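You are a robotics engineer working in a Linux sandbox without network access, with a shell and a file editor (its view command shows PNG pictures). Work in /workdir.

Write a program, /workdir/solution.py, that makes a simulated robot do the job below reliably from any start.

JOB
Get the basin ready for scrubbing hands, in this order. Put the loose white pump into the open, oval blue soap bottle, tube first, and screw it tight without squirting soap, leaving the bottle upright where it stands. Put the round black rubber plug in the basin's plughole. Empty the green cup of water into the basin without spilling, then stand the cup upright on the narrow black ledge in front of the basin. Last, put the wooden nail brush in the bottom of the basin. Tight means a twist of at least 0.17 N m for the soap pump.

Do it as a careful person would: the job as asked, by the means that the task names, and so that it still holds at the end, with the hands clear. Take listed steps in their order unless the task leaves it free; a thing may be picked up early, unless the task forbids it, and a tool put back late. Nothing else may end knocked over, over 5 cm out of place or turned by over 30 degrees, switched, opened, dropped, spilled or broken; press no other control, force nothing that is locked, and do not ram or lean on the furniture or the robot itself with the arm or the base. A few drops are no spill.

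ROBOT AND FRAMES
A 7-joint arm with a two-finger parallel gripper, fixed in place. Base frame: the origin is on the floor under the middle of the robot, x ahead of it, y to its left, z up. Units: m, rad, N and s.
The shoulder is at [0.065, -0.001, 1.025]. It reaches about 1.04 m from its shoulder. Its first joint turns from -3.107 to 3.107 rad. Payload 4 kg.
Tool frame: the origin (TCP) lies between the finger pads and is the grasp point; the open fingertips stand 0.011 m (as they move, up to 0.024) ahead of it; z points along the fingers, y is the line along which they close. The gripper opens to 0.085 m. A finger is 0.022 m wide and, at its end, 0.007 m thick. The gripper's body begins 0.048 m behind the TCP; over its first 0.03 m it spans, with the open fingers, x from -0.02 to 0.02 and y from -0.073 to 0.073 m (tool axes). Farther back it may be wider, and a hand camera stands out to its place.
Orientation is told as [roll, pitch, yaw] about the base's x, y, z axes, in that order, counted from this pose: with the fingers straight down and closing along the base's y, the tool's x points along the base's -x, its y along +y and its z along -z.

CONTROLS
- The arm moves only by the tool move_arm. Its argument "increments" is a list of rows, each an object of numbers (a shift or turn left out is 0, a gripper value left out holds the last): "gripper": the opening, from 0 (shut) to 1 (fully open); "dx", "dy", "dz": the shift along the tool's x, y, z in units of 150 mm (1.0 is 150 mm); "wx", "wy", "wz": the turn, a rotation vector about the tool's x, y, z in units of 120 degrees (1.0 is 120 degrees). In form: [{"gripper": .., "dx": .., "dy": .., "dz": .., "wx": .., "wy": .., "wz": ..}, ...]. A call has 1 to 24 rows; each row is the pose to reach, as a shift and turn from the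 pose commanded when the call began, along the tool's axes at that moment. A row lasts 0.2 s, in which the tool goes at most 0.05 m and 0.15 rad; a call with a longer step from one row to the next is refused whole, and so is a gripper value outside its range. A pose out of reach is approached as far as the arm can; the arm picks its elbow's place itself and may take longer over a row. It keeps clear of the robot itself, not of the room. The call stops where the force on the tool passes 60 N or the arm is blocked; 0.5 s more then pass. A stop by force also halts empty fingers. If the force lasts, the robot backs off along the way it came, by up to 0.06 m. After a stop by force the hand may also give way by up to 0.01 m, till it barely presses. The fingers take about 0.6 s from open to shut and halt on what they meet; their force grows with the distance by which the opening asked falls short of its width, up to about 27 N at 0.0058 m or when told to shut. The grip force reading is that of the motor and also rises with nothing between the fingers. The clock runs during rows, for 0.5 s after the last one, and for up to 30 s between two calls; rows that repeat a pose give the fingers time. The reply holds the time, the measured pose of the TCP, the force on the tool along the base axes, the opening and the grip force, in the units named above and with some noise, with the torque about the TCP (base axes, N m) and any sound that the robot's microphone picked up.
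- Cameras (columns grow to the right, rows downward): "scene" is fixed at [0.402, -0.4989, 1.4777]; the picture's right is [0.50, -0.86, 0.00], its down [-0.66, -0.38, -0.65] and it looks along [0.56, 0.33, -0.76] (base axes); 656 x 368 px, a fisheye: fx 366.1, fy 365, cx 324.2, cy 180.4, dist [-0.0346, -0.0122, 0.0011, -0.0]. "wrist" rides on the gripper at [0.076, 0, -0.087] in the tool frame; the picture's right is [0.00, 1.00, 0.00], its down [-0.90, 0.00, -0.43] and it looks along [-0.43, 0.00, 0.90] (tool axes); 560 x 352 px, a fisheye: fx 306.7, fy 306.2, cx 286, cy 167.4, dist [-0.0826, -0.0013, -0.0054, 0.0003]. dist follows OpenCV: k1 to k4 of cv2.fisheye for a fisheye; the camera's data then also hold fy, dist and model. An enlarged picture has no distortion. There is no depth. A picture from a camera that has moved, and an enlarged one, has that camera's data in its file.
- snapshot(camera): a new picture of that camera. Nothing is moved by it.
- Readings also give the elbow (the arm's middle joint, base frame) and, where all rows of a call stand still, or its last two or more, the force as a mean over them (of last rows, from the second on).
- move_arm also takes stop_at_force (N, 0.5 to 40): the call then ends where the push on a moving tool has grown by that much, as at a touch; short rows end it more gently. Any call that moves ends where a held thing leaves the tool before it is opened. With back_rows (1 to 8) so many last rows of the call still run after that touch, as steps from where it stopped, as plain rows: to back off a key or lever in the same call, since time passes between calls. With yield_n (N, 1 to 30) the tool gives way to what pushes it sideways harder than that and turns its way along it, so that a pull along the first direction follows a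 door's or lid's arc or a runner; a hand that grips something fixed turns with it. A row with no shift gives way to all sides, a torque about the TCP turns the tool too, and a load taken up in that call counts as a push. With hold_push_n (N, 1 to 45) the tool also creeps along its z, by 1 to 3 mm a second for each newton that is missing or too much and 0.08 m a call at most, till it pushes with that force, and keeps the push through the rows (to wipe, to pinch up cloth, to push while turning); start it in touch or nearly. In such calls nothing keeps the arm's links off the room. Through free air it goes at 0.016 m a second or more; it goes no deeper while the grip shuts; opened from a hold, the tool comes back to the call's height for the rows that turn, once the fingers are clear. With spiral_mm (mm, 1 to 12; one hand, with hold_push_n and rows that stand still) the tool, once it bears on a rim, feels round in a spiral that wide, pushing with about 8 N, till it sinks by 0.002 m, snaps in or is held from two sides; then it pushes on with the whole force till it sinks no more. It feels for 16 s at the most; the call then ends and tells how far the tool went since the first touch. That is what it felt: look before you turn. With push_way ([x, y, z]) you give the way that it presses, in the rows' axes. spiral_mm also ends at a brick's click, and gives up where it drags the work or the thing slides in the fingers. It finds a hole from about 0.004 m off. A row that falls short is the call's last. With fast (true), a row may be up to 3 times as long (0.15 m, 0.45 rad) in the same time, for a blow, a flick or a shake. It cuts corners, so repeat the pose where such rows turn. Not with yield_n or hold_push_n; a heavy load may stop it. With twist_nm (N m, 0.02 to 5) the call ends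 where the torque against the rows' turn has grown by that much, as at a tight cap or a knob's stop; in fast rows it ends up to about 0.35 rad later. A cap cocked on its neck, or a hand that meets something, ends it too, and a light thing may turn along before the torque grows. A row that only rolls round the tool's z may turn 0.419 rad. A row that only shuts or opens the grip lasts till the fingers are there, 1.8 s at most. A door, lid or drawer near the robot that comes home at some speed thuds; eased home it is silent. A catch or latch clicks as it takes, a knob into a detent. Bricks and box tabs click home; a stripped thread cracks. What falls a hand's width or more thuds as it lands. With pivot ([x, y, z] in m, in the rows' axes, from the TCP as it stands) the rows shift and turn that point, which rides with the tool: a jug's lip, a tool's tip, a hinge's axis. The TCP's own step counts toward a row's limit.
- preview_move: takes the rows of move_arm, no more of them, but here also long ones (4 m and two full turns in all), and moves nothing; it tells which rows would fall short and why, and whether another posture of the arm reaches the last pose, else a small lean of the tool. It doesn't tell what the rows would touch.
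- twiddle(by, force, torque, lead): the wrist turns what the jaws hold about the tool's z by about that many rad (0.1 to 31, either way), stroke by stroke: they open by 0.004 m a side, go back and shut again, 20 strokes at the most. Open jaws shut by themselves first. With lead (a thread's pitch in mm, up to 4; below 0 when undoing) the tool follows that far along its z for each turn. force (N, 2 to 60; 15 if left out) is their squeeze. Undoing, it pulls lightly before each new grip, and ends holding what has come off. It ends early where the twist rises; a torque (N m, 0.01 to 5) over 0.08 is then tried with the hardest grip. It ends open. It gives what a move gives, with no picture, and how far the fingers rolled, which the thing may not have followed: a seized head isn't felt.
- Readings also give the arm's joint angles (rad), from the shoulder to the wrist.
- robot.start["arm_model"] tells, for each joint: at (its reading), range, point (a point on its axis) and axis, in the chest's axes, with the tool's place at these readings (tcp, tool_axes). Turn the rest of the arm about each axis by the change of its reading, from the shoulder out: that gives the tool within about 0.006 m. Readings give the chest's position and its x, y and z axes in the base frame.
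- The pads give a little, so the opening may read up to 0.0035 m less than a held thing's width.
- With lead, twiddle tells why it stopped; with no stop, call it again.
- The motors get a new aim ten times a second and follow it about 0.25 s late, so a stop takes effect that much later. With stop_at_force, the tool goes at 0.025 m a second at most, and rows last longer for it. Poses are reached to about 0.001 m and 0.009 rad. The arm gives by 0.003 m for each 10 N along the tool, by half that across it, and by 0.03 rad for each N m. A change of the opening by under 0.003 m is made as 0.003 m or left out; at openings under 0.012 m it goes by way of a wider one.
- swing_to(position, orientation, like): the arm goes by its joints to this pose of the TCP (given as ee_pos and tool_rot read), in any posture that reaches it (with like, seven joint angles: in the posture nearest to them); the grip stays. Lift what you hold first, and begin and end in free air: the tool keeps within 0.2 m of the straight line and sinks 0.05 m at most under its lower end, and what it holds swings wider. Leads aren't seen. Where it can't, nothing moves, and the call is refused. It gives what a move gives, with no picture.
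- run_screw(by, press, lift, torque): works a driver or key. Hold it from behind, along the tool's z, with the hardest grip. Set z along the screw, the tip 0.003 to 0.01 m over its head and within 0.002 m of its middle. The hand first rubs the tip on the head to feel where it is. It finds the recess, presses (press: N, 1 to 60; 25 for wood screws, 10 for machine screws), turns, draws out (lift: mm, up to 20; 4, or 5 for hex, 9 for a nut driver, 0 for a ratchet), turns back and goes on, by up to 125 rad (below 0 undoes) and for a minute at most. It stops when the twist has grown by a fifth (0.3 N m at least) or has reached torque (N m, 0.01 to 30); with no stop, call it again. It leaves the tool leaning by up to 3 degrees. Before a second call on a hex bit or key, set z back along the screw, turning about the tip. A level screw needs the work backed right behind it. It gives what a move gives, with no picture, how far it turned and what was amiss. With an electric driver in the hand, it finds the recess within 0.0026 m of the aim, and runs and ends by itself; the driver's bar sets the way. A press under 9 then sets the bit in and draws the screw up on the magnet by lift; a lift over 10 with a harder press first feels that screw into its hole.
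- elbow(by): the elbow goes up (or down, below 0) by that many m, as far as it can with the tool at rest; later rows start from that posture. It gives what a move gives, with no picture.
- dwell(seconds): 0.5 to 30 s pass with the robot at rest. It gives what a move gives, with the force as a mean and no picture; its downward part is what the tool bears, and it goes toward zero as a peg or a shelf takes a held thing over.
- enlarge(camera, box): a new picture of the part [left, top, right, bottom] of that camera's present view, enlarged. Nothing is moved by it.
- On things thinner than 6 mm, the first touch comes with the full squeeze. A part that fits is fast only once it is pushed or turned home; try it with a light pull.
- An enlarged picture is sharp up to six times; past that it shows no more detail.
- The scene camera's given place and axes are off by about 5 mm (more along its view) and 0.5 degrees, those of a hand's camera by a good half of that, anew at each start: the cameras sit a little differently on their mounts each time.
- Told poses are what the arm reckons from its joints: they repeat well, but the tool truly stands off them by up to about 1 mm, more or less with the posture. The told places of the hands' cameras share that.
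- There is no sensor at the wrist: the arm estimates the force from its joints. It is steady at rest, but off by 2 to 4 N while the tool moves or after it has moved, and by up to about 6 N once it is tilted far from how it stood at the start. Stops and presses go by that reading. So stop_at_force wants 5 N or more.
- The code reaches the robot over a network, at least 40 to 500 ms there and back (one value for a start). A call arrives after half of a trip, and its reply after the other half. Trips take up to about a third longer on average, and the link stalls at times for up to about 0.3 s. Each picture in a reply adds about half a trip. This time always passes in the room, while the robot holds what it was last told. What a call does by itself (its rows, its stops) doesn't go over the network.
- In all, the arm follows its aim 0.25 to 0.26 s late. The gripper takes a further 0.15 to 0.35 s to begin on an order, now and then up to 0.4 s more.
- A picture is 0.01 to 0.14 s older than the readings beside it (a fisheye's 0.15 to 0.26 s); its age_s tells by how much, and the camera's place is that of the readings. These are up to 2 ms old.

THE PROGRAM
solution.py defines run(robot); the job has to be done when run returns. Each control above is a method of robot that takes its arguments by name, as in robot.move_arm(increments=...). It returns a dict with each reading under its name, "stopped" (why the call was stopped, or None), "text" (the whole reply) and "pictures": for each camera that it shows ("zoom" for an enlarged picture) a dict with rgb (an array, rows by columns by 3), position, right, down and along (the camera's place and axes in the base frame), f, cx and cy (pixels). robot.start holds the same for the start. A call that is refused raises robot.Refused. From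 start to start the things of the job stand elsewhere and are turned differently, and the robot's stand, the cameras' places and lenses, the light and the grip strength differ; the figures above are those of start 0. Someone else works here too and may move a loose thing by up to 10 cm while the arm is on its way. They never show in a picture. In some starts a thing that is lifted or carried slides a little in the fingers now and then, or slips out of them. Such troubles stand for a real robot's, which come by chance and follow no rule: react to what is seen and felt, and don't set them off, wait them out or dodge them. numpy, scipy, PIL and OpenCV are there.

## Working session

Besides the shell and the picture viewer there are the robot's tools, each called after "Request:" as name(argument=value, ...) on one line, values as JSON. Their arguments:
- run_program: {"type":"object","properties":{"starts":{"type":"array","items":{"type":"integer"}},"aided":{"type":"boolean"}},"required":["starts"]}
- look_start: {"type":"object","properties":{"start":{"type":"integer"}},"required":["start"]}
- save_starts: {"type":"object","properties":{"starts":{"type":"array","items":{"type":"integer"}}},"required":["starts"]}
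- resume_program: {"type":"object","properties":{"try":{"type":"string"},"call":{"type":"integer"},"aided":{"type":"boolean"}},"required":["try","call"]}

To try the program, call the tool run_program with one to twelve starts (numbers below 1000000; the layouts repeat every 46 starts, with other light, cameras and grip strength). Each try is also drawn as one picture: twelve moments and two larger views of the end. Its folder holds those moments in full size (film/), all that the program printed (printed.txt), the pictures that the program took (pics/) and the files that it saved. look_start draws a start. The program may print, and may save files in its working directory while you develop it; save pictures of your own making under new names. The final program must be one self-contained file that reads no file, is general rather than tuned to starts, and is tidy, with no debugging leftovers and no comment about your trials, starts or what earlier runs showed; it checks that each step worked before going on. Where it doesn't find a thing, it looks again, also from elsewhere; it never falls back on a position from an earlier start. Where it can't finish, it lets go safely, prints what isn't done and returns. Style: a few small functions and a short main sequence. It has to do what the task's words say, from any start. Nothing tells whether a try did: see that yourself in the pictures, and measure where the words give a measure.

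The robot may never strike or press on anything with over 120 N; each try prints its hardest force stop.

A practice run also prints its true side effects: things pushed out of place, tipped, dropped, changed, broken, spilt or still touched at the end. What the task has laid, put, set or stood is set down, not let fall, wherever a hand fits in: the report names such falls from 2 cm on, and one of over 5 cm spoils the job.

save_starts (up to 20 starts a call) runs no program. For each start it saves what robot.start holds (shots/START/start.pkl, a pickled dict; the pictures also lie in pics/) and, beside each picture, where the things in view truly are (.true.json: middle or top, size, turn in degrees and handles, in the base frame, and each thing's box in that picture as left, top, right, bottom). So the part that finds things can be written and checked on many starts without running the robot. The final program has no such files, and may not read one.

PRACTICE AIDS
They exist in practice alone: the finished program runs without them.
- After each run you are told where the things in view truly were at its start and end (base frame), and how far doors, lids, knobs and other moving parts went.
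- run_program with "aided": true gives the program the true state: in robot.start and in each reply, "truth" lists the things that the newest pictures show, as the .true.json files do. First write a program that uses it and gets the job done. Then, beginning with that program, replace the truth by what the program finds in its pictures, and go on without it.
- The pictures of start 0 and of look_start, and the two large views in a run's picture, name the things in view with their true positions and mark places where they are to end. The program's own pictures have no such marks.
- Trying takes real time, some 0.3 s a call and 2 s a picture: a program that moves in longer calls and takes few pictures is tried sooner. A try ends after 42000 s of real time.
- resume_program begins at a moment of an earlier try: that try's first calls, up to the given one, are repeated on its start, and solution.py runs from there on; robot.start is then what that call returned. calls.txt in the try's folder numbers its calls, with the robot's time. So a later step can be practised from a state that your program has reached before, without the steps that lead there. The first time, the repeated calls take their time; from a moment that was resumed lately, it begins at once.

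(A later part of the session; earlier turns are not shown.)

View /workdir/dev/v.png

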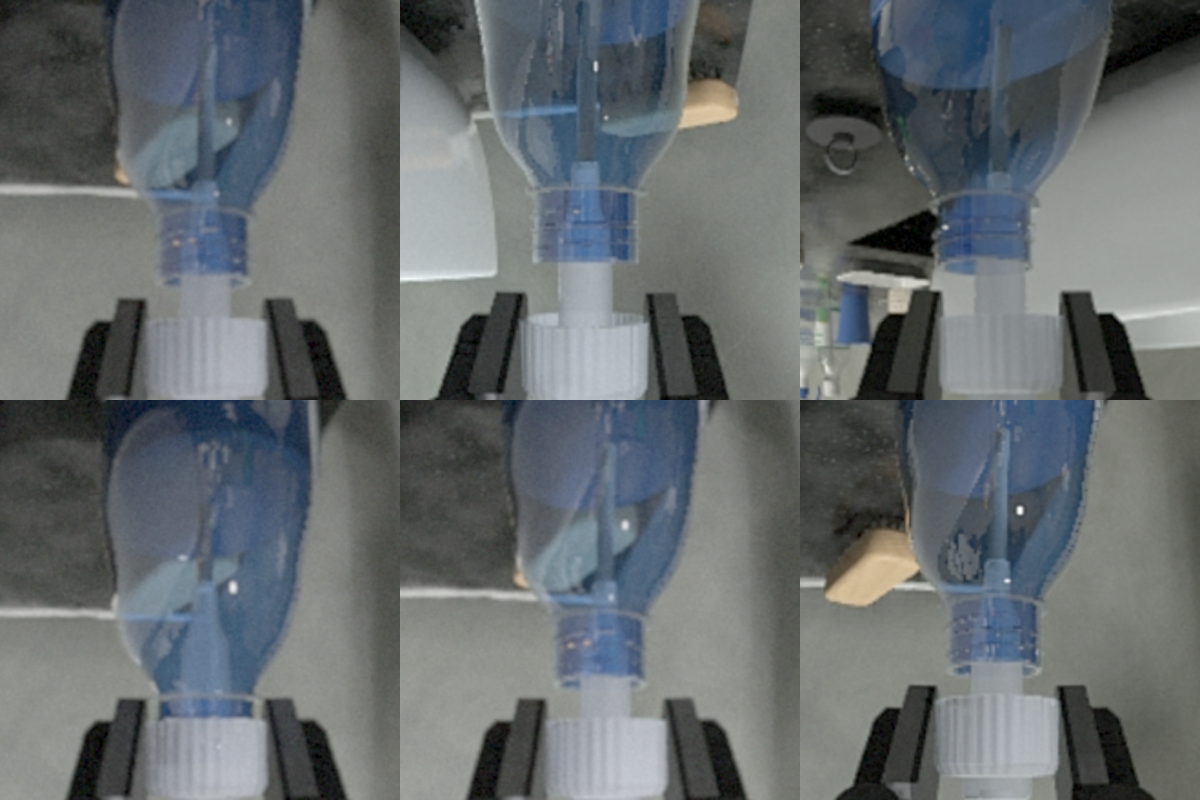

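```bash
cd /workdir/dev && wc -l p1_arm.py p2_plan.py p3_cam.py p4_task.py shim.py && cat p1_arm.py
```

```text
  218 p1_arm.py
  156 p2_plan.py
  290 p3_cam.py
  450 p4_task.py
   85 shim.py
 1199 total
"""Get a basin ready: screw the pump into the soap bottle, plug the basin, empty the cup, put the brush in.

Poses are 4 x 4 matrices in the basin's frame: the origin is on the floor under the basin's middle,
x runs to the right along the basin, y towards the wall with the tap, z up.
"""
from collections import namedtuple
from contextlib import suppress
from itertools import product

import cv2
import numpy as np
from scipy.spatial.transform import Rotation, Slerp

X, Y, Z = np.eye(3)
DEG = np.pi / 180
FINGERS_DOWN = np.diag([-1., 1., -1., 1.])
OPEN = .085


class Trouble(Exception):
    """A step did not come out as it should."""


def require(condition, complaint):
    if not condition:
        raise Trouble(complaint)


# ---------------------------------------------------------------- geometry

def shift(x=0., y=0., z=0.):
    pose = np.eye(4)
    pose[:3, 3] = x, y, z
    return pose


def turn(axis, angle):
    pose = np.eye(4)
    pose[:3, :3] = cv2.Rodrigues(np.asarray(axis, float) * angle)[0]
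    return pose


def frame(x, y, z, origin):
    return np.vstack([np.column_stack([x, y, z, origin]), [0, 0, 0, 1]])


def place(pose):
    return pose[..., :3, 3]


def carry(pose, points):
    """Points given in the frame of a pose, as seen from outside it."""
    return points @ np.swapaxes(pose[..., :3, :3], -1, -2) + place(pose)[..., None, :]


def yaw_of(pose):
    return np.arctan2(pose[1, 0], pose[0, 0])


def gap(a, b):
    return np.linalg.norm(place(a) - place(b), axis=-1)


def angle_between(a, b):
    return Rotation.from_matrix(a[:3, :3].T @ b[:3, :3]).magnitude()


def at_least(pose, x=-np.inf, z=-np.inf):
    return shift(max(0, x - pose[0, 3]), 0, max(0, z - pose[2, 3])) @ pose


def wrap(angle, period=2 * np.pi):
    return (angle + period / 2) % period - period / 2


def headings(step):
    return np.arange(0, 360, step) * DEG


def pointing(heading, tilt, lean=0.):
    """The tool tilted from straight down towards a heading, camera on top, and leant sideways."""
    return turn(Z, heading) @ turn(X, lean) @ turn(Y, np.pi - tilt) @ turn(Z, np.pi)


def resample(poses, step=.04, spin=.13, count=None):
    """Evenly spaced poses along a path, without its first."""
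    poses = np.array(poses)
    turns = Rotation.from_matrix(poses[:, :3, :3])
    effort = np.maximum(gap(poses[1:], poses[:-1]) / step, (turns[1:] * turns[:-1].inv()).magnitude() / spin)
    marks = np.r_[0, np.cumsum(effort + 1e-6)]
    stops = np.linspace(0, marks[-1], (count or int(marks[-1]) + 1) + 1)[1:]
    path = np.tile(np.eye(4), (len(stops), 1, 1))
    path[:, :3, :3] = Slerp(marks, turns)(stops).as_matrix()
    path[:, :3, 3] = np.transpose([np.interp(stops, marks, axis) for axis in place(poses).T])
    return path


# ---------------------------------------------------------------- the arm

class Arm:
    """The robot's controls, readings and kinematics in a frame of one's choice."""

    UPPER_ARM, FOREARM, HAND = .42, .314, .31

    def __init__(self, robot):
        self.robot, self.reply = robot, robot.start
        self.base, self.mount = np.eye(4), np.eye(4)
        self.set_frame(np.eye(4))

    def set_frame(self, origin):
        """Go on in the frame that has this pose in the present one."""
        start, model = self.robot.start, self.robot.start['arm_model']
        self.base, self.missed = np.linalg.inv(origin) @ self.base, []
        chest = self.base @ frame(*start['chest axes'], start['chest position'])
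        self.zero, self.limits = np.array(model['at']), np.array(model['range'])
        self.pivots = carry(chest, np.array(model['point']))
        self.shafts = np.array(model['axis']) @ chest[:3, :3].T
        self.shafts /= np.linalg.norm(self.shafts, axis=1, keepdims=True)
        self.tool = chest @ frame(*model['tool_axes'], model['tcp'])
        self.read(self.reply)

    def read(self, reply):
        self.reply, self.joints, self.width = reply, np.array(reply['joint angles']), reply['gripper_width']
        roll, pitch, yaw = reply['tool_rot']
        self.pose = self.base @ shift(*reply['ee_pos']) @ turn(Z, yaw) @ turn(Y, pitch) @ turn(X, roll) @ FINGERS_DOWN
        self.force = self.base[:3, :3] @ reply['wrist_force']
        return reply['stopped']

    def forward(self, joints):
        """Tool poses, joint places and joint axes for rows of joint angles."""
        link = np.tile(np.eye(4), (len(joints), 1, 1))
        pivots, shafts = np.zeros((2, len(joints), 7, 3))
        for i in range(7):
            pivots[:, i], shafts[:, i] = link[:, :3] @ np.r_[self.pivots[i], 1], link[:, :3, :3] @ self.shafts[i]
            bend = Rotation.from_rotvec(np.outer(joints[:, i] - self.zero[i], self.shafts[i])).as_matrix()
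            link[:, :3, :3] = link[:, :3, :3] @ bend
            link[:, :3, 3] = pivots[:, i] - link[:, :3, :3] @ self.pivots[i]
        return link @ self.tool, pivots, shafts

    def postures(self, poses):
        """Joint angles with the elbow up, and how much reach there is to spare, for rows of tool poses."""
        wrist = (place(poses) - self.HAND * poses[:, :3, 2] - self.pivots[1]) @ self.base[:3, :3]
        upper, fore, far = self.UPPER_ARM, self.FOREARM, np.linalg.norm(wrist, axis=1)
        span = np.clip(far, .15, upper + fore - .001)
        joints = np.zeros((len(poses), 7))
        joints[:, 0] = np.arctan2(wrist[:, 1], wrist[:, 0])
        joints[:, 3] = np.arccos((span ** 2 - upper ** 2 - fore ** 2) / (2 * upper * fore))
        joints[:, 1] = np.arccos(wrist[:, 2] / far) - np.arcsin(fore * np.sin(joints[:, 3]) / span)
        rest = np.swapaxes(self.forward(joints)[0], 1, 2)[:, :3, :3] @ poses[:, :3, :3]
        joints[:, 4] = np.arctan2(rest[:, 1, 2], -rest[:, 0, 2])
        joints[:, 5] = np.arccos(np.clip(rest[:, 2, 2], -1, 1))
        joints[:, 6] = np.arctan2(rest[:, 2, 1], rest[:, 2, 0])
        return joints, upper + fore - far

    def follow(self, paths, joints):
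        """The joint angles along paths that begin near some: the arm makes each step by the least turn of its joints."""
        track = []
        for poses in np.swapaxes(paths, 0, 1):
            for share in (.4, .7, 1):
                tool, pivots, shafts = self.forward(joints)
                askew = Rotation.from_matrix(poses[:, :3, :3] @ np.swapaxes(tool[:, :3, :3], 1, 2)).as_rotvec()
                miss = share * np.c_[place(poses) - place(tool), askew][..., None]
                effect = np.concatenate([np.cross(shafts, place(tool)[:, None] - pivots), shafts], axis=2)
                step = effect @ np.linalg.solve(np.swapaxes(effect, 1, 2) @ effect + 1e-4 * np.eye(6), miss)
                joints = joints + step[..., 0]
            track.append(joints)
        return np.stack(track, axis=1)

    def send(self, poses, **options):
        """One call with a row for each pose; tells why it stopped, if it did."""
        rows = []
        for step in np.linalg.inv(self.pose) @ poses:
            values = np.r_[place(step) / .15, Rotation.from_matrix(step[:3, :3]).as_rotvec() / (120 * DEG)]
            rows.append(dict(zip(('dx', 'dy', 'dz', 'wx', 'wy', 'wz'), values.tolist())))
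        return self.read(self.robot.move_arm(increments=rows, **options))

    def move(self, *poses, step=.04, spin=.13, **options):
        """Go through poses, till something stops the arm."""
        path = resample([self.pose, *poses], step, spin)
        for part in np.array_split(path, -(-len(path) // 22)):
            stopped = self.send(part, **options)
            if stopped:
                return stopped
        return None

    def reach(self, pose, within=.001, **pace):
        """Go to a pose in free air and correct what it was missed by."""
        for _ in range(4):
            stopped = self.move(pose, **pace)
            if stopped or gap(self.pose, pose) < within:
                break
        require(not stopped, 'the arm was stopped on its way')
        if gap(self.pose, pose) > .005:
            self.missed.append(pose)
            raise Trouble('the arm cannot get to its place')

    def swing(self, pose, joints, halvings=3):
        """Go to a pose by the joints; a swing that is refused is split, and a short one made in a straight line."""
        goal = np.linalg.inv(self.base) @ pose
        angles = Rotation.from_matrix((goal @ FINGERS_DOWN)[:3, :3]).as_euler('xyz').tolist()
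        try:
            reply = self.robot.swing_to(position=place(goal).tolist(), orientation=angles, like=joints.tolist())
            require(not self.read(reply), 'the arm was stopped on its way')
        except self.robot.Refused:
            if halvings:
                halfway = (self.joints + joints) / 2
                self.swing(self.forward(halfway[None])[0][0], halfway, halvings - 1)
                self.swing(pose, joints, halvings - 1)
            else:
                self.reach(pose, within=.005)

    def press(self, force, rows=6, **options):
        """Stand still and push straight down; a force of 1 N takes an earlier push off again."""
        return self.send([self.pose] * rows, hold_push_n=force, push_way=(-self.pose[2, :3]).tolist(), **options)

    def grip(self, width):
        self.read(self.robot.move_arm(increments=[{'gripper': float(min(1, width / OPEN))}]))
        return self.width
```

```bash
cd /workdir/dev && cat p4_task.py
```

```text
# ---------------------------------------------------------------- taking and putting

LIFT = .17


def approach(grasp, back=.06, up=.06):
    """The way in to a grasp: from above and behind it."""
    before = grasp @ shift(z=-back)
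    return [shift(z=up) @ before, shift(z=up / 2) @ before, before, grasp @ shift(z=-back / 2), grasp]


def departures(grasp):
    """Ways up and out with a thing that has been gripped: straight up or backwards at first, and with a tilt."""
    here, turned_as = shift(*place(grasp)), shift(*-place(grasp)) @ grasp
    return np.array([[shift(z=up) @ here @ turn(X, tilt * up) @ turned_as @ shift(z=-back * min(1, up / .02))
                      for up in np.array([.03, .15, .4, .6, .8, 1]) * (LIFT - back)]
                     for tilt in (0, 2.5, -2.5) for back in (0, .06)])


def plan_grasp(cell, name, grasps, costs, opening, uses):
    """The best grasp (given in the thing's frame) with which the thing can also be lifted and used."""
    paths = np.array([approach(cell.things[name] @ grasp) for grasp in grasps])
    marks = cell.rate(paths, width=opening, ignore=[name])
    bent_back = np.maximum(np.abs(cell.arm.postures(paths[:, 0])[0][:, 4]) - 1.7, 0)
    best, best_mark, costs = None, -np.inf, costs + bent_back / 2
    for rank, i in enumerate(np.argsort(costs - marks)):
        if marks[i] > 0 and marks[i] - costs[i] > best_mark and (rank < 24 or best is None):
            hold = np.linalg.inv(grasps[i])
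            onward = [departures(paths[i, -1]), *(use(hold) for use in uses)]
            away, *used = (cell.rate(ways, width=opening, ignore=[name, 'neck']).max() for ways in onward)
            mark = min(marks[i], away + .1, min(used) - .05)
            if mark > 0 and mark - costs[i] > best_mark:
                best, best_mark = i, mark - costs[i]
    require(best is not None, f'there is no way to take the {name}')
    return grasps[best]


def still_there(cell, name):
    mark, pose = find(snap(cell.arm), name, cell.things[name], .02, sweep=18, finest=.001)
    return mark > .6 * SURE_FROM_AFAR[name] and gap(pose, cell.things[name]) < .008


def take(cell, name, grasps, costs, opening, widths, uses):
    """Grip a thing, watching on the way in that it stays where it is; gives its pose in the tool's frame."""
    arm = cell.arm
    for watchful in (True, True, True, False):
        locate(cell, name)
        path = approach(cell.things[name] @ plan_grasp(cell, name, grasps, costs, opening, uses))
        cell.travel(path[0])
        arm.grip(opening)
        arrived = all((not watchful or still_there(cell, name)) and not arm.move(pose, step=.025, stop_at_force=12)
                      for pose in path[2:])
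        if arrived and widths[0] < arm.grip(0) < widths[1]:
            hold = np.linalg.inv(arm.pose) @ cell.things.pop(name)
            cell.load, cell.source = load_balls(name, hold), arm.pose
            return hold
        arm.grip(opening)
        arm.move(*path[np.argmin(gap(np.array(path), arm.pose))::-1], step=.025)
    raise Trouble(f'the {name} cannot be gripped')


def lift(cell):
    paths = departures(cell.arm.pose)
    path = paths[np.argmax(cell.rate(paths[:, 1:], from_here=True).clip(max=.6))]
    require(not cell.arm.move(*path, step=.02), 'what was gripped is not lifted')


def bring(cell, paths, ignore=()):
    """Carry what is held to the beginning of the best of some paths; gives that path."""
    path = cell.choose(paths, costs=cell.effort(paths[:, 0]) / 30, load=cell.load[:0], ignore=ignore)
    cell.travel(path[0])
    return path


def set_down(arm, force=9):
    """Lower what is held till it is borne, and take the push off again."""
    for _ in range(3):
        require(not arm.press(force, rows=9), 'what was held has got away')
        if arm.force[2] > force / 2:
            break
    arm.press(1, rows=4)


def touch(arm, pose):
    """Lower what is held through a pose till it has been stopped twice at the same height; gives that height."""
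    for _ in range(5):
        before = arm.pose[2, 3]
        require(arm.move(shift(z=-.022) @ pose, step=.002, stop_at_force=8), 'no rim is felt')
        require(arm.width > .002, 'what was held has got away')
        if before - arm.pose[2, 3] < .001:
            break
    return arm.pose[2, 3]


def feel_for(arm, rim, depth):
    """Tap what is held along spirals on a rim till it sinks in by a depth."""
    level, shares = rim[2, 3], np.sqrt(np.linspace(1, 0, 48))
    for count in range(12):
        middle = turn(Z, 2.4 * count)[:2, 0] * .0006 * count ** .5
        arm.send([shift(*middle, arm.pose[2, 3] + .002 - rim[2, 3]) @ rim] * 2)
        height = touch(arm, shift(*middle) @ rim)
        if level - height > depth:
            return
        level = max(level, height)
        taps = [shift(*middle + turn(Z, count + 23 * share)[:2, 0] * .003 * share, height + dip - rim[2, 3]) @ rim
                for share, dip in zip(shares, [.0002, -.0012] * 24)]
        arm.send(taps[:24])
        arm.send(taps[24:])
    raise Trouble('the opening is not found')


def let_go(cell, opening, back=.06, up=.06):
    cell.arm.grip(opening)
    cell.load = cell.load[:0]
    cell.arm.move(*approach(cell.arm.pose, back, up)[::-1], step=.025)


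def free_hand(cell):
    """Set down what is still held, where it came from if there is a way, and get clear."""
    arm = cell.arm
    arm.press(1, rows=3)
    if len(cell.load) and arm.grip(0) > .002:
        with suppress(Trouble):
            path = approach(shift(z=.01) @ cell.source)
            if gap(arm.pose, path[0]) > .1:
                arm.move(shift(z=np.clip(1.04 - arm.pose[2, 3], 0, .13)) @ arm.pose, step=.02)
            cell.travel(path[0])
            arm.move(*path, step=.025, stop_at_force=10)
        arm.move(shift(z=TOP - arm.pose[2, 3]) @ arm.pose, step=.004, stop_at_force=8)
    let_go(cell, min(OPEN, max(arm.width + .02, .045)), back=.03, up=np.clip(1 - arm.pose[2, 3], 0, .1))


# ---------------------------------------------------------------- the pump

NECK, PRESS, STROKE = .122, 34, 130 * DEG
COLLAR = shift(-.0345, 0, .0145)
PUMP_PARTS = [  # view, place beyond the collar's middle, height over the axis, half size in mm
    (0, -.04, .005, (8, 11)), (0, -.022, .005, (8, 8)), (0, .01, .011, (5, 11)), (1, .11, 0, (6, 4))]


def locate_bottle(cell, top):
    """Note where the bottle is by its top: its open neck or the pump's spout."""
    picture = locate(cell, 'bottle', top)
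    cell.things[top] = cell.things['bottle']
    cell.things['bottle'] = find(picture, 'bottle', cell.things[top], 0)[1]


def pump_paths(cell, hold):
    """Ways down into the bottle's neck, each ending with the collar on the rim."""
    neck = shift(*place(cell.things['neck']) + Z * (NECK + .009))
    ends = [neck @ turn(Z, heading) @ turn(Y, 90 * DEG) @ np.linalg.inv(hold @ COLLAR) for heading in headings(10)]
    return np.array([[shift(z=z) @ end for z in (.125, .06, 0)] for end in ends])


def view_pump(arm, collar):
    """Pictures of the held pump's top and of its tube's tip."""
    return [zoom(arm, place(arm.pose @ collar @ shift(along)), .05) for along in (-.015, .108)]


def drift(old, new, plane, size, reach, step=.4):
    """How well a patch of a held thing is found again in a later picture, and how far along x it has moved."""
    field, _ = new.lay_out(new.pose @ np.linalg.inv(old.pose) @ plane, np.add(size, reach) // step, step / 1000)
    patches = [old.lay_out(plane, np.array(size) // step, step / 1000 / scale)[0] for scale in (.85, 1, 1.2)]
    marks = np.max([cv2.matchTemplate(np.dstack(edges(field)), np.dstack(edges(patch)), cv2.TM_CCORR_NORMED)
                    for patch in patches], axis=(0, 1))
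    return marks.max(), (marks.argmax() - len(marks) // 2) * step / 1000


def slide(before, now, collar, bend):
    """How the pump has slid between the pads since the views before, in which its collar had this pose."""
    terms, moves = [(0, .1, 0)], [0]
    (foot, _, distance), = carry(np.linalg.inv(collar), place(before[0].pose)[None])
    for view, along, height, size in PUMP_PARTS:
        reach = (min(22, 5 + 6000 * np.median(np.abs(moves[1:]))), 5) if view else (8, 1)  # the tip goes with the top
        mark, move = drift(before[view], now[view], collar @ shift(along, view * bend), size, reach)
        slant = (along + move - foot) / distance
        terms.append((1, slant, slant * along - height * np.sign(distance)))
        moves.append(move)
        log('  P %.1f %.2f' % (move * 1000, mark))
    if np.median(np.abs(moves[1:-1])) < .0007 and (mark < .6 or abs(move) < .001):
        return np.eye(4)
    require(mark > .6, 'the pump has slid too far in the fingers')
    forward, sideways, tilt = np.linalg.lstsq(terms, moves, rcond=None)[0]
    return shift(forward, 0, sideways) @ turn(Y, -tilt)


def take_pump(cell):
    options = list(product((40, 30, 50, 20, 10), (0, 12, -12)))
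    grasps = np.array([COLLAR @ pointing(0, tilt * DEG, lean * DEG) @ shift(z=-.0145 - abs(lean) / 2500)
                       for tilt, lean in options])
    costs = np.abs(np.subtract(options, (40, 0))) @ [1 / 60, 1 / 20]
    return take(cell, 'pump', grasps, costs, .048, (.024, .032), [lambda hold: pump_paths(cell, hold)])


def insert_pump(cell):
    arm = cell.arm
    locate_bottle(cell, 'neck')
    hold = take_pump(cell)
    zz(cell, 'pump', hold)
    axis = hold[:3, 0]
    normal = np.cross(axis, Y) / np.linalg.norm(np.cross(axis, Y))
    collar = frame(axis, np.cross(normal, axis), normal, place(hold @ COLLAR))
    before, lying = view_pump(arm, collar), arm.pose @ collar
    tube = find(before[1], 'tube', lying @ shift(.098), (.001, .007), sweep=12)[1]
    bend = np.linalg.inv(lying)[1] @ tube[:, 3]
    arm.reach(shift(z=.03) @ arm.pose, within=.005, step=.01)
    arm.reach(shift(z=.2) @ arm.pose, within=.005)
    top, _, seat = bring(cell, pump_paths(cell, hold), ignore=['neck'])
    zz(cell, 'pump', hold)
    now = view_pump(arm, collar)
    zz_slide(before, now, lying)
    slid = slide(before, now, lying, bend)
    log('  S bend %.1f' % (bend * 1000), place(slid) * 1000, 'tilt %.1f' % (slid[2, 0] / DEG))
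    undo = collar @ np.linalg.inv(collar @ slid)
    arm.reach(top @ collar @ shift(y=-bend) @ np.linalg.inv(collar) @ undo)
    zz(cell, 'pump', np.linalg.inv(undo) @ hold)
    seat, off_centre = seat @ undo, seat @ undo @ shift(y=.003)  # off centre, the collar is sure to meet the rim
    require(not arm.move(shift(z=.04) @ seat, shift(z=.008) @ off_centre, step=.015, stop_at_force=10),
            'the tube does not go in')
    zz(cell, 'pump', np.linalg.inv(undo) @ hold)
    feel_for(arm, shift(z=max(touch(arm, off_centre) - seat[2, 3], -.005)) @ seat, .0045)
    cell.things['spout'] = cell.things.pop('neck')
    let_go(cell, .05)


def locate_spout(cell, twist=0.):
    """Note where bottle and spout point, keeping count of the bottle's turns; gives the angle between them."""
    locate_bottle(cell, 'spout')
    bottle = yaw_of(cell.things['bottle'])
    likely = cell.bottle_yaws[-1] - twist / 2 if cell.bottle_yaws else bottle
    cell.bottle_yaws.append(likely + wrap(bottle - likely, np.pi))
    return yaw_of(cell.things['spout']) - bottle


def twist_head(cell, angle, force):
    """Turn the pump clockwise by its head, with the fingertips pressing on its collar by some force."""
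    arm = cell.arm
    grasps = [cell.things['spout'] @ shift(z=.157) @ pointing(side, 0) for side in (0, np.pi)]
    wind_up = np.linspace(max(angle, 0), 0, 4)  # rolling back first keeps the elbow from drifting to the mast
    paths = np.array([[*(shift(z=.05) @ grasp @ turn(Z, part) for part in wind_up),
                       *(grasp @ turn(Z, part) for part in np.linspace(0, angle, 4))] for grasp in grasps])
    path = cell.choose(paths, costs=cell.effort(paths[:, 0]) / 10, width=.045, ignore=['spout'])
    cell.travel(path[0])
    arm.grip(.045)
    require(not arm.move(*path[1:4], spin=.14), 'the arm was stopped on its way')
    require(not arm.move(shift(z=.004) @ path[4], step=.02, stop_at_force=12), "the fingers miss the pump's head")
    arm.reach(path[4], within=.0006)
    width = arm.grip(0)
    require(.017 < width < .025, "the pump's head is not between the fingers")
    if force:
        arm.grip(width + .0035)
        arm.press(8)
        arm.grip(0)
        arm.press(force)
    arm.move(arm.pose @ turn(Z, angle), spin=.14, **({'hold_push_n': force} if force else {}))
    if force:
        arm.press(1)
    let_go(cell, .045, up=0)


def tighten_pump(cell):
    """Turn the pump till the pressed-down bottle slips round with it, which takes about twice the twist asked."""
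    locate_spout(cell)
    yaws = cell.bottle_yaws
    for _ in range(10):
        twist_head(cell, STROKE, PRESS)
        tight = locate_spout(cell, STROKE)
        if yaws[-2] - yaws[-1] > 45 * DEG:
            break
    require(yaws[-2] - yaws[-1] > 45 * DEG, 'the pump does not come tight')
    for _ in range(5):
        back = np.clip(yaws[-1] - yaws[0], -STROKE, STROKE)
        if abs(back) < 12 * DEG:
            return
        twist_head(cell, back, 0)
        require(abs(wrap(locate_spout(cell, back) - tight, np.pi)) < 15 * DEG, 'the pump has come loose again')
    raise Trouble('the bottle does not turn back')


# ---------------------------------------------------------------- the plug

def plug_paths(cell, hold):
    """Ways down to the plughole, each ending with the plug level with its flange."""
    ends = [cell.things['plughole'] @ turn(Z, heading) @ np.linalg.inv(hold) for heading in headings(15)]
    return np.array([[shift(z=.15) @ end @ shift(z=-.02), shift(z=.08) @ end, shift(z=.004) @ end] for end in ends])


def put_plug(cell):
    arm = cell.arm
    options = [(heading, tilt) for heading in headings(15) for tilt in np.array([0, 12, 24, 36, 48]) * DEG]
    grasps = np.array([turn(Z, heading) @ shift(.006 * np.sin(tilt), 0, .0185 + .008 * np.sin(tilt))
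                       @ pointing(0, tilt) @ shift(z=-.024) for heading, tilt in options])
    costs = np.array([tilt + .4 * abs(np.sin(heading)) for heading, tilt in options])
    hold = take(cell, 'plug', grasps, costs, .04, (.003, .026), [lambda hold: plug_paths(cell, hold)])
    zz(cell, 'plug', hold)
    lift(cell)
    _, over, rim = bring(cell, plug_paths(cell, hold))
    arm.reach(over, within=.005, step=.025)
    arm.reach(shift(z=.01) @ rim, step=.025)
    zz(cell, 'plug', hold)
    feel_for(arm, rim, .0024)
    set_down(arm, 12)
    let_go(cell, .04, back=0, up=.1)
    hole = cell.things['plug'] = cell.things['plughole']
    mark, ring = find(look_at(cell, 'plughole', hole)[1], 'ring', hole, .012, finest=.0002)
    require(mark > SURE['ring'] and gap(ring, hole) < .0015, 'the plug does not sit straight in the plughole')


# ---------------------------------------------------------------- the cup

CUP_RADIUS, CUP_HEIGHT, CARRY = .037, .1, .16


def pour_paths(cell, hold, start):
    """Ways from a pose to the basin, with the cup upright, and on to tip it about its lip."""
    facing, shares = np.arctan2(-hold[2, 1], -hold[2, 0]) + np.pi, np.linspace(0, 1, 9)
    lips = np.linalg.inv([hold @ turn(Z, facing + way * DEG) @ shift(CUP_RADIUS, 0, CUP_HEIGHT) for way in range(-90, 91, 30)])
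    tips = np.array([[shift(*spot) @ turn(Z, heading + share * veer * DEG) @ turn(Y, share * 112 * DEG) for share in shares]
                     for spot in ((.03, -.03, .92), (.05, -.055, .95)) for heading in headings(30) for veer in (-50, 0, 50)])
    tippings = (tips[:, None] @ lips[:, None]).reshape(-1, len(shares), 4, 4)
    tippings = tippings[np.argsort(tippings[:, 0, 2, 3] - cell.rate(tippings[:, ::2], width=.07, load=cell.load[:0]))[:40]]
    return np.array([[*resample([start, at_least(tipping[0], z=start[2, 3])], count=8), *tipping] for tipping in tippings])


def ledge_paths(hold):
    spots = [shift(x, -.245, TOP) @ turn(Z, heading) for x in (.11, .14, .17, .2) for heading in headings(15)]
    return np.array([[shift(z=CARRY) @ end, shift(z=.08) @ end, *approach(end)] for end in spots @ np.linalg.inv(hold)])


def empty_cup(cell):
    arm = cell.arm
    options = [(heading, tilt) for heading in headings(15) for tilt in np.array([45, 55, 65, 75]) * DEG]
    grasps = np.array([shift(z=.072) @ pointing(heading, tilt) @ shift(z=-.008) for heading, tilt in options])
    costs = np.array([abs(tilt - 55 * DEG) / 2 for _, tilt in options])
    lifted = lambda hold: shift(z=CARRY) @ cell.things['cup'] @ np.linalg.inv(hold)
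    hold = take(cell, 'cup', grasps, costs, OPEN, (.055, .076), [lambda hold: pour_paths(cell, hold, lifted(hold)), ledge_paths])
    zz(cell, 'cup', hold)
    arm.reach(shift(z=CARRY) @ arm.pose, within=.005, step=.02)
    zz(cell, 'cup', hold)
    paths = pour_paths(cell, hold, arm.pose)
    path = cell.choose(paths, costs=paths[:, 8, 2, 3] * 2, from_here=True, load=cell.load[:0])
    require(not arm.move(*path[:9], step=.02, spin=.07), 'the cup does not get to the basin')
    zz(cell, 'cup', hold)
    stopped = arm.move(*path[9:11], spin=.08) or arm.move(*path[11:], spin=.03)
    arm.robot.dwell(seconds=2)
    zz(cell, 'cup', hold)
    arm.move(*path[np.argmin(gap(path, arm.pose)):6:-1])
    require(not stopped, 'the cup cannot be tipped')
    path = bring(cell, ledge_paths(hold))
    arm.reach(shift(z=.016) @ path[-1], step=.025)
    zz(cell, 'cup', hold)
    set_down(arm)
    cell.things['cup'] = shift(*(arm.pose @ hold)[:2, 3], TOP)
    let_go(cell, OPEN)
    picture = locate(cell, 'cup')
    x, y, _ = place(cell.things['cup'])
    require(abs(x) < .23 and abs(y + .243) < .03, 'the cup does not stand on the ledge')
    bottom, _ = picture.lay_out(cell.things['cup'] @ shift(z=.01), (10, 10), .0015)
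    colour = np.median(bottom, axis=(0, 1))
    require(colour[1] > .4 * colour.sum(), 'there is still water in the cup')


# ---------------------------------------------------------------- the brush

ON_BRISTLES = [turn(X, lean) for lean in (0, .2, -.2)]
ON_EDGE = [shift(y=.0155) @ turn(X, roll * DEG) @ shift(0, .017, -.0025) for roll in (60, 52)]


def brush_paths(hold, rests, sweep=0.):
    """Ways down to the floor beside the plug with the brush in one of some attitudes, and sideways away from it."""
    spots = [shift(.07 * np.cos(way), .06 * np.sin(way) - .006, BASIN_FLOOR + .005) @ turn(Z, way + side * DEG)
             for way in np.array([20, 0, -25, -50, 160, 180, 205, 230]) * DEG for side in (90, -90)]
    stops = [shift(z=.15), shift(z=.08), shift(z=.018), shift(0, -sweep, .018)]
    return np.array([[spot @ stop @ rest @ np.linalg.inv(hold) for stop in stops] for spot in spots for rest in rests])


def brush_grasps(depth, skews, leans):
    """Grasps across the brush with the fingertips so far below its top, and their costs."""
    options = list(product((0, 180), skews, (0, 15, -15, 30, -30, 45, 60), leans, (0, .02, -.02, .034, -.034)))
    grasps = [shift(along, 0, .0345 - depth + abs(lean) / 5000) @ turn(X, lean * DEG)
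              @ pointing((side + skew) * DEG, tilt * DEG) @ shift(z=-.0225) for side, skew, tilt, lean, along in options]
    return np.array(grasps), np.abs(options) @ [0, .01, .003, .01, 8]


def move_brush(cell, grasps, costs, rests, sweep=0.):
    arm = cell.arm
    hold = take(cell, 'brush', grasps, costs, .052, (.03, .047), [lambda hold: brush_paths(hold, rests, sweep)])
    zz(cell, 'brush', hold)
    lift(cell)
    _, _, low, aside = bring(cell, brush_paths(hold, rests, sweep))
    arm.reach(low, within=.002, step=.025)
    zz(cell, 'brush', hold)
    set_down(arm)
    zz(cell, 'brush', hold)
    cell.things['brush'] = shift(*(arm.pose @ hold)[:2, 3], BASIN_FLOOR + .005)
    if sweep:
        arm.grip(arm.width + .008)
        zz(cell, 'brush', hold)
        arm.move(aside @ np.linalg.inv(low) @ arm.pose, step=.008, stop_at_force=10)
        zz(cell, 'brush', hold)
    let_go(cell, arm.width if sweep else .052, back=0, up=.15)


def put_brush(cell):
    """Put the brush in the basin; if it lies on its side, stand it on an edge from which it tips onto its bristles."""
    move_brush(cell, *brush_grasps(.023, (0, 15, -15), (0, 12, -12, 24, -24, 34, -34)), ON_BRISTLES)
    for _ in range(3):
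        if toppled(locate(cell, 'brush'), cell.things['brush']) is None:
            require((np.abs(cell.things['brush'][:2, 3]) < (.11, .075)).all(), 'the brush is not in the bottom of the basin')
            return
        move_brush(cell, *brush_grasps(.012, [0], (-8, -16, -24, -32)), ON_EDGE, sweep=.03)
    raise Trouble('the brush stays on its side')


# ---------------------------------------------------------------- the job

STEPS = [  # what to do, what to look over first, what it achieves
    (get_bearings, [], 'find the basin'),
    (insert_pump, ['bottle', 'pump', 'plug', 'cup', 'brush'], 'put the pump into the bottle'),
    (tighten_pump, [], 'screw the pump tight'),
    (put_plug, ['plug', 'cup', 'brush'], 'plug the basin'),
    (empty_cup, ['cup', 'brush'], 'empty the cup and stand it on the ledge'),
    (put_brush, ['brush'], 'put the brush in the basin')]


def attempt(cell, step, loose):
    """Carry out a step, beginning afresh after a mishap; tells whether it got done."""
    for _ in range(4):
        try:
            if loose:
                survey(cell, loose)
            step(cell)
            return True
        except (Trouble, cell.arm.robot.Refused) as trouble:
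            print(f'{step.__name__}: {trouble}')
            with suppress(Trouble, cell.arm.robot.Refused):
                free_hand(cell)
    return False


def run(robot):
    cell = Cell(robot)
    for done, (step, loose, _) in enumerate(STEPS):
        if not attempt(cell, step, loose):
            print('Not done:', '; '.join(aim for *_, aim in STEPS[done:]))
            return
    with suppress(Trouble, robot.Refused):
        survey(cell, [])
```

```bash
cd /workdir/dev && cat p2_plan.py && cat shim.py
```

```text
# ---------------------------------------------------------------- keeping clear

TOP, RIM, BASIN_FLOOR = .744, .873, .776
BASIN_HALF = np.array([.237, .175])
FURNITURE = [  # opposite corners of boxes
    ((-.9, -2, 0), (-.275, 1, 3)),  # wall on the left
    ((-1, .225, 0), (.56, .9, 3)),  # wall behind the basin
    ((-.025, .075, .99), (.03, .23, 1.12)),  # tap
    ((-.28, .14, 1.22), (.56, .23, 2)),  # towel
    ((-.28, -.33, 1.16), (-.2, -.05, 1.37)),  # towel ring
    ((.585, -.27, 0), (1.5, .3, .91)),  # things at the back of the counter
    ((.66, -.56, 0), (1.5, .3, 1))]  # things farther along the counter
ROBOT = [  # upright cylinders in the base frame: middle, radius, half height
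    ((.065, 0, .525), .07, .56),  # the arm's pedestal
    ((-.055, .155, .75), .025, .75),  # mast
    ((-.02, .15, 1.52), .05, .05)]  # head
BULK = {  # half length, half width, corner radius, height
    'bottle': (.041, .029, .028, .1), 'pump': (.076, .015, .01, .03), 'plug': (.024, .024, .024, .038),
    'cup': (.037, .037, .037, .1), 'brush': (.048, .018, .008, .034), 'neck': (.013, .013, .013, .122),
    'spout': (.036, .016, .012, .16)}


def box_distance(points, half, radius=0.):
    """Signed distance to a centred box whose upright edges are rounded."""
    beyond = np.abs(points) - half
    x, y, up = beyond[..., 0] + radius, beyond[..., 1] + radius, beyond[..., 2]
    side = np.hypot(np.maximum(x, 0), np.maximum(y, 0)) + np.minimum(np.maximum(x, y), 0) - radius
    return np.hypot(np.maximum(side, 0), np.maximum(up, 0)) + np.minimum(np.maximum(side, up), 0)


def basin_distance(points):
    """Roughly the signed distance to the basin's shell."""
    flat, z = np.abs(points[..., :2]) / BASIN_HALF + 1e-9, points[..., 2]
    size = (flat ** 4).sum(-1) ** .25
    outside = (size - 1) / np.linalg.norm((flat / size[..., None]) ** 3 / BASIN_HALF, axis=-1)
    outer = outside + np.interp(z, [TOP, .775, .81, RIM], [.04, .02, .008, 0])
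    inner = -outside - np.interp(z, [BASIN_FLOOR, .79, .82, RIM], [.09, .05, .025, .012])
    return np.hypot(np.maximum(np.maximum(outer, inner), 0), np.maximum(z - RIM, 0)) + np.minimum(
        np.maximum(np.maximum(outer, inner), z - RIM), 0)


def fingertip(width):
    """How far the fingertips stand ahead of the TCP."""
    return .024 - .013 * (width / OPEN) ** 2.5


def hand_balls(width):
    """The hand as balls: x, y, z in the tool's frame, and radius."""
    pad, tip = width / 2, fingertip(width)
    finger = [(.008, pad + .0035, tip - .003, .004), (.008, pad + .0035, tip - .022, .004),
              (.006, pad + .014, tip - .05, .013), (.006, pad * .6 + .032, -.055, .014),
              (.006, pad * .2 + .05, -.078, .014)]
    body = [(0, .02, -.068, .021), (.08, .008, -.102, .023), (.055, .025, -.154, .024)]
    return np.array([(x * a, y * b, z, r) for x, y, z, r in finger for a in (-1, 1) for b in (-1, 1)]
                    + [(x, y * b, z, r) for x, y, z, r in body for b in (-1, 1)] + [(-.04, 0, -.103, .022)]
                    + [(0, 0, z, .044) for z in (-.11, -.15, -.19, -.23, -.27, -.31)])


def load_balls(name, hold):
    """A held thing as balls in the tool's frame."""
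    length, width, _, height = BULK[name]
    radius = min(width, height / 2)
    centres = np.array([(x, 0, z) for x in np.linspace(radius - length, length - radius, 7)
                        for z in (radius, height - radius)])
    return np.c_[carry(hold, centres), np.full(len(centres), radius)]


class Cell:
    """The arm, where things are known to be, and what is in the hand."""

    def __init__(self, robot):
        self.arm = Arm(robot)
        self.things, self.bottle_yaws = {}, []
        self.load, self.source = np.zeros((0, 4)), None

    def clearance(self, points, ignore=()):
        distances = [basin_distance(points)]
        for low, high in np.array(FURNITURE):
            distances.append(box_distance(points - (low + high) / 2, (high - low) / 2))
        for middle, radius, height in ROBOT:
            distances.append(box_distance(points - place(self.arm.base @ shift(*middle)), (radius, radius, height), radius))
        for name, pose in self.things.items():
            if name in BULK and name not in ignore:
                length, width, radius, height = BULK[name]
                local = (points - place(pose)) @ pose[:3, :3] - Z * height / 2
                distances.append(box_distance(local, (length, width, height / 2), radius))
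        return np.min(distances, axis=0)

    def room(self, poses, joints, width=None, load=None, ignore=()):
        """How far hand, load and forearm are from everything else, for rows of poses."""
        arm = self.arm
        balls = np.vstack([hand_balls(arm.width if width is None else width), self.load if load is None else load])
        hand, radii, body = carry(poses, balls[:, :3]), balls[:, 3], balls[:, 2] < -.05
        pivots = arm.forward(joints)[1]
        return np.min([(self.clearance(hand, ignore) - radii).min(1),
                       (hand[..., 2] - radii - TOP)[:, body].min(1),
                       self.clearance(np.linspace(pivots[:, 3], pivots[:, 5], 5)).min(0) - .06], axis=0)

    def rate(self, paths, from_here=False, **how):
        """A mark for each path: 1 with room to spare everywhere, below 0 where it collides or can't be reached."""
        arm, paths = self.arm, np.array(paths)
        poses = paths.reshape(-1, 4, 4)
        upright, spare = arm.postures(poses)
        starts = np.tile(arm.joints, (len(paths), 1)) if from_here else upright[::paths.shape[1]]
        joints = arm.follow(paths, starts).reshape(-1, 7)
        room = self.room(poses, joints, **how)
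        slack = np.minimum(joints - arm.limits[:, 0], arm.limits[:, 1] - joints).min(1)
        unlike = [gap(poses, pose) * 5 + np.linalg.norm(poses - pose, axis=(1, 2)) / 2 for pose in arm.missed]
        marks = np.min([room / .025, slack / .35, (joints[:, 5] - .05) / .5, spare / .03, *unlike], axis=0)
        return marks.reshape(len(paths), -1).min(1).clip(max=1)

    def choose(self, paths, costs=0, **how):
        """The best of some paths, with an eye to their costs."""
        marks = self.rate(paths, **how)
        best = np.argmax(np.where(marks > .3, 9 + marks - costs, marks))
        require(marks[best] > .05, 'there is no clear way')
        return paths[best]

    def effort(self, poses):
        """How far the joints have to turn to get to each pose."""
        return np.abs(self.arm.postures(np.array(poses))[0] - self.arm.joints).max(1)

    def detour(self, goal, posture):
        """The best places to begin and end a swing to a goal: high enough up and far enough from the wall."""
        arm, routes = self.arm, []
        ends, starts = (arm.pose, goal), np.array([arm.joints, posture])
        rolls = np.maximum(np.abs(starts[:, 6:]), arm.limits[6, 1] - .2)
        for left, height in product((-1, -.08, .02), (0, .97, 1.04, 1.11)):
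            paths = np.array([resample([end, at_least(end, left, height)], count=4) for end in ends])
            legs = arm.follow(paths, starts)
            legs[..., 6] = np.clip(legs[..., 6], -rolls, rolls)
            joints = np.vstack([legs[0], np.linspace(*legs[:, -1], 24), legs[1]])
            room = self.room(arm.forward(joints)[0], joints)
            risk = (np.minimum(room - .04, 0) ** 2).sum() * 100 + gap(paths[:, 0], paths[:, -1]).sum() / 8
            within = (np.abs(joints) < arm.limits[:, 1]).all() and arm.postures(paths[:, -1])[1].min() > 0
            risk += 10 * np.maximum(.3 - legs[..., 5], 0).max()  # a straight wrist makes the elbow swing out
            routes.append((risk + 9 * (not within), room[6:26].min(), legs[:, -1]))
        _, room, stops = min(routes, key=lambda route: route[0])
        if room <= 0:
            arm.missed.append(goal)
            raise Trouble('there is no clear way')
        return (*arm.forward(stops)[0], stops[1])

    def travel(self, goal):
        """Go to a pose: straight if that is clear and leaves the elbow up, else by way of the joints."""
        arm, straight = self.arm, resample([self.arm.pose, goal], count=16)[None]
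        posture = arm.postures(goal[None])[0][0]
        if np.abs(arm.follow(straight, arm.joints[None])[0, -1] - posture).max() > .3 or self.rate(straight, True) < .6:
            begin, end, joints = self.detour(goal, posture)
            if gap(begin, arm.pose) > .005:
                arm.reach(begin, within=.005)
            arm.swing(end, joints)
        if gap(arm.pose, goal) > .005 or angle_between(arm.pose, goal) > .03:
            arm.reach(goal, within=.005)


# ---- dev shim
import traceback,sys,pickle,time
np.set_printoptions(precision=4,suppress=True,linewidth=250)
_log=open('log.txt','w',buffering=1)
def log(*a): print(*a,file=_log)
TRUE={}; CELL=[]; KEEP=[]; FINDS=[]
NAMES={'blue soap bottle':'bottle','soap pump':'pump','rubber basin plug':'plug','plastic cup':'cup','nail brush':'brush','plughole':'plughole','white basin':'basin','soap pump head':'head'}
def note(r):
    tr=r.get('truth') or []
    if isinstance(tr,dict): tr=tr.get('things',[])
    for t in tr:
        if t['name'] in NAMES: TRUE[NAMES[t['name']]]=dict(t,t=r.get('t'))
    return r
def stack(skip=()):
    f=sys._getframe(2); names=[]
    while f and f.f_code.co_name not in('run','attempt') and len(names)<6: names.append(f.f_code.co_name); f=f.f_back
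    return '<'.join(n for n in names if n not in('send','move','<genexpr>','<listcomp>'))[:26]
_read=Arm.read
SKIP=('t','ee_pos','tool_rot','wrist_force','moment','gripper_width','gripper_force','joint angles','elbow','chest position','chest axes',"joints allow a turn about the tool's z of",'mean force','truth','stops so far')
def read(self,r):
    out=_read(self,r)
    extra=[l[:130] for l in r.get('text','').split('\n') if l.split(':')[0] not in SKIP and l]
    log('m',stack(),r['t'],place(self.pose),'q',self.joints.round(1),'F',self.force.round(0),'w',self.width,r['gripper_force'],extra or '')
    return out
Arm.read=read
def true_pose(cell,name):
    t=TRUE[{'spout':'pump','neck':'bottle','ring':'plug','back':'brush','washstand':'basin'}.get(name,name)]; P=cell.arm.base@shift(*t.get('centre',t.get('top')))@turn(Z,t.get('yaw',0)*DEG)
    if name=='spout': P=P@turn(Z,-90*DEG)
    if name=='pump':
        h=place(cell.arm.base@shift(*TRUE['head']['centre']))-place(P); a=yaw_of(P)+np.pi/2
        if np.cos(a)*h[0]+np.sin(a)*h[1]>0: a+=np.pi
        P=shift(*place(P))@turn(Z,a)@shift(-.0125)
    return P,t
_find=find
def find(picture,name,guess,reach,*a,**k):
    t0=time.time(); m,P=_find(picture,name,guess,reach,*a,**k); e=''
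    try:
        T,t=true_pose(CELL[0],name); sym=SHAPES[name][0]*DEG
        e='err %s %.0f  z %.3f tilt %s @%s'%(((place(P)-place(T))[:2]*1000).round(1),wrap(yaw_of(P)-yaw_of(T),sym)/DEG if sym else 0,T[2,3],t.get('tilt'),t['t'])
    except KeyError: T=None
    if 'calibrate' not in stack() or 'look_at' in stack():
        if not FINDS or FINDS[-1]['id']!=id(picture) or not np.allclose(FINDS[-1]['pose'],picture.pose):
            FINDS.append(dict(id=id(picture),data=dict(picture.data,rgb=cv2.imencode('.jpg',picture.data['rgb'],[1,97,cv2.IMWRITE_JPEG_SAMPLING_FACTOR,cv2.IMWRITE_JPEG_SAMPLING_FACTOR_444])[1]),pose=picture.pose,free=cv2.imencode('.png',picture.free.astype(np.uint8))[1],finds=[],where=stack()))
        FINDS[-1]['finds'].append(dict(name=name,guess=guess,reach=reach,mark=m,found=P,true=T))
    if 'calibrate' not in stack() or 'look_at' in stack(): log('  f',stack(),name,'%.2f'%m,place(P)[:2],'%.0f'%(yaw_of(P)/DEG),'off %.1f'%(gap(P,guess)*1000),e,'%.1fs'%(time.time()-t0))
    return m,P
def zz(cell,name,hold):
    arm=cell.arm; P=arm.pose@hold; note(arm.robot.snapshot(camera='wrist')); rec=dict(name=name,hold=hold,tool=arm.pose,width=arm.width,base=arm.base,mount=arm.mount,true=dict(TRUE),things=dict(cell.things))
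    rec['wrist']=LAST['pictures']['wrist']
    KEEP.append(rec); t=TRUE.get(name)
    if t:
        c=P@{'pump':shift(.0125,0,.0145),'plug':shift(z=.019),'cup':shift(z=.05),'brush':shift(z=.017)}[name]
        d=(place(arm.base@shift(*t['centre']))-place(c))*1000; ax=c[:3,0] if name=='pump' else c[:3,2]
        log('  H',name,'in tool',(d@arm.pose[:3,:3]).round(1),'world',d.round(1),'tilt',t.get('tilt'),'expected %.0f'%np.degrees(np.arccos(min(1,abs(ax[2])))),'@',t['t'],LAST.get('t'))
def zz_slide(before,now,lying):
    KEEP.append(dict(name='slide',pics=[dict(data=p.data,pose=p.pose) for p in before+now],lying=lying,true=dict(TRUE)))
LAST={}
class Spy:
    def __init__(s,r): s.r=r; s.start=r.start; s.Refused=r.Refused
    def __getattr__(s,k):
        def call(**kw):
            try: r=getattr(s.r,k)(**kw)
            except s.Refused as e:
                log('!! refused',k,str(e)[:400],{a:np.round(b,3) for a,b in kw.items() if a!='increments'}); raise
            if k in('snapshot','enlarge'): note(r); LAST.clear(); LAST.update(r)
            return r
        return call
_init=Cell.__init__
def init(self,robot): _init(self,robot); CELL[:]=[self]
Cell.__init__=init
_require=require
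def require(c,why):
    if not c: log('!!',why,stack())
    _require(c,why)
_attempt=attempt
def attempt(cell,step,loose):
    log('=====',step.__name__,place(cell.arm.mount)*1000); return _attempt(cell,step,loose)
_run=run
def run(robot):
    note(robot.start)
    try: _run(Spy(robot))
    except Exception as e: log('FAILED',traceback.format_exc()); print('FAILED',repr(e))
    pickle.dump(KEEP,open('keep.pkl','wb')); pickle.dump(FINDS,open('finds.pkl','wb'))
```

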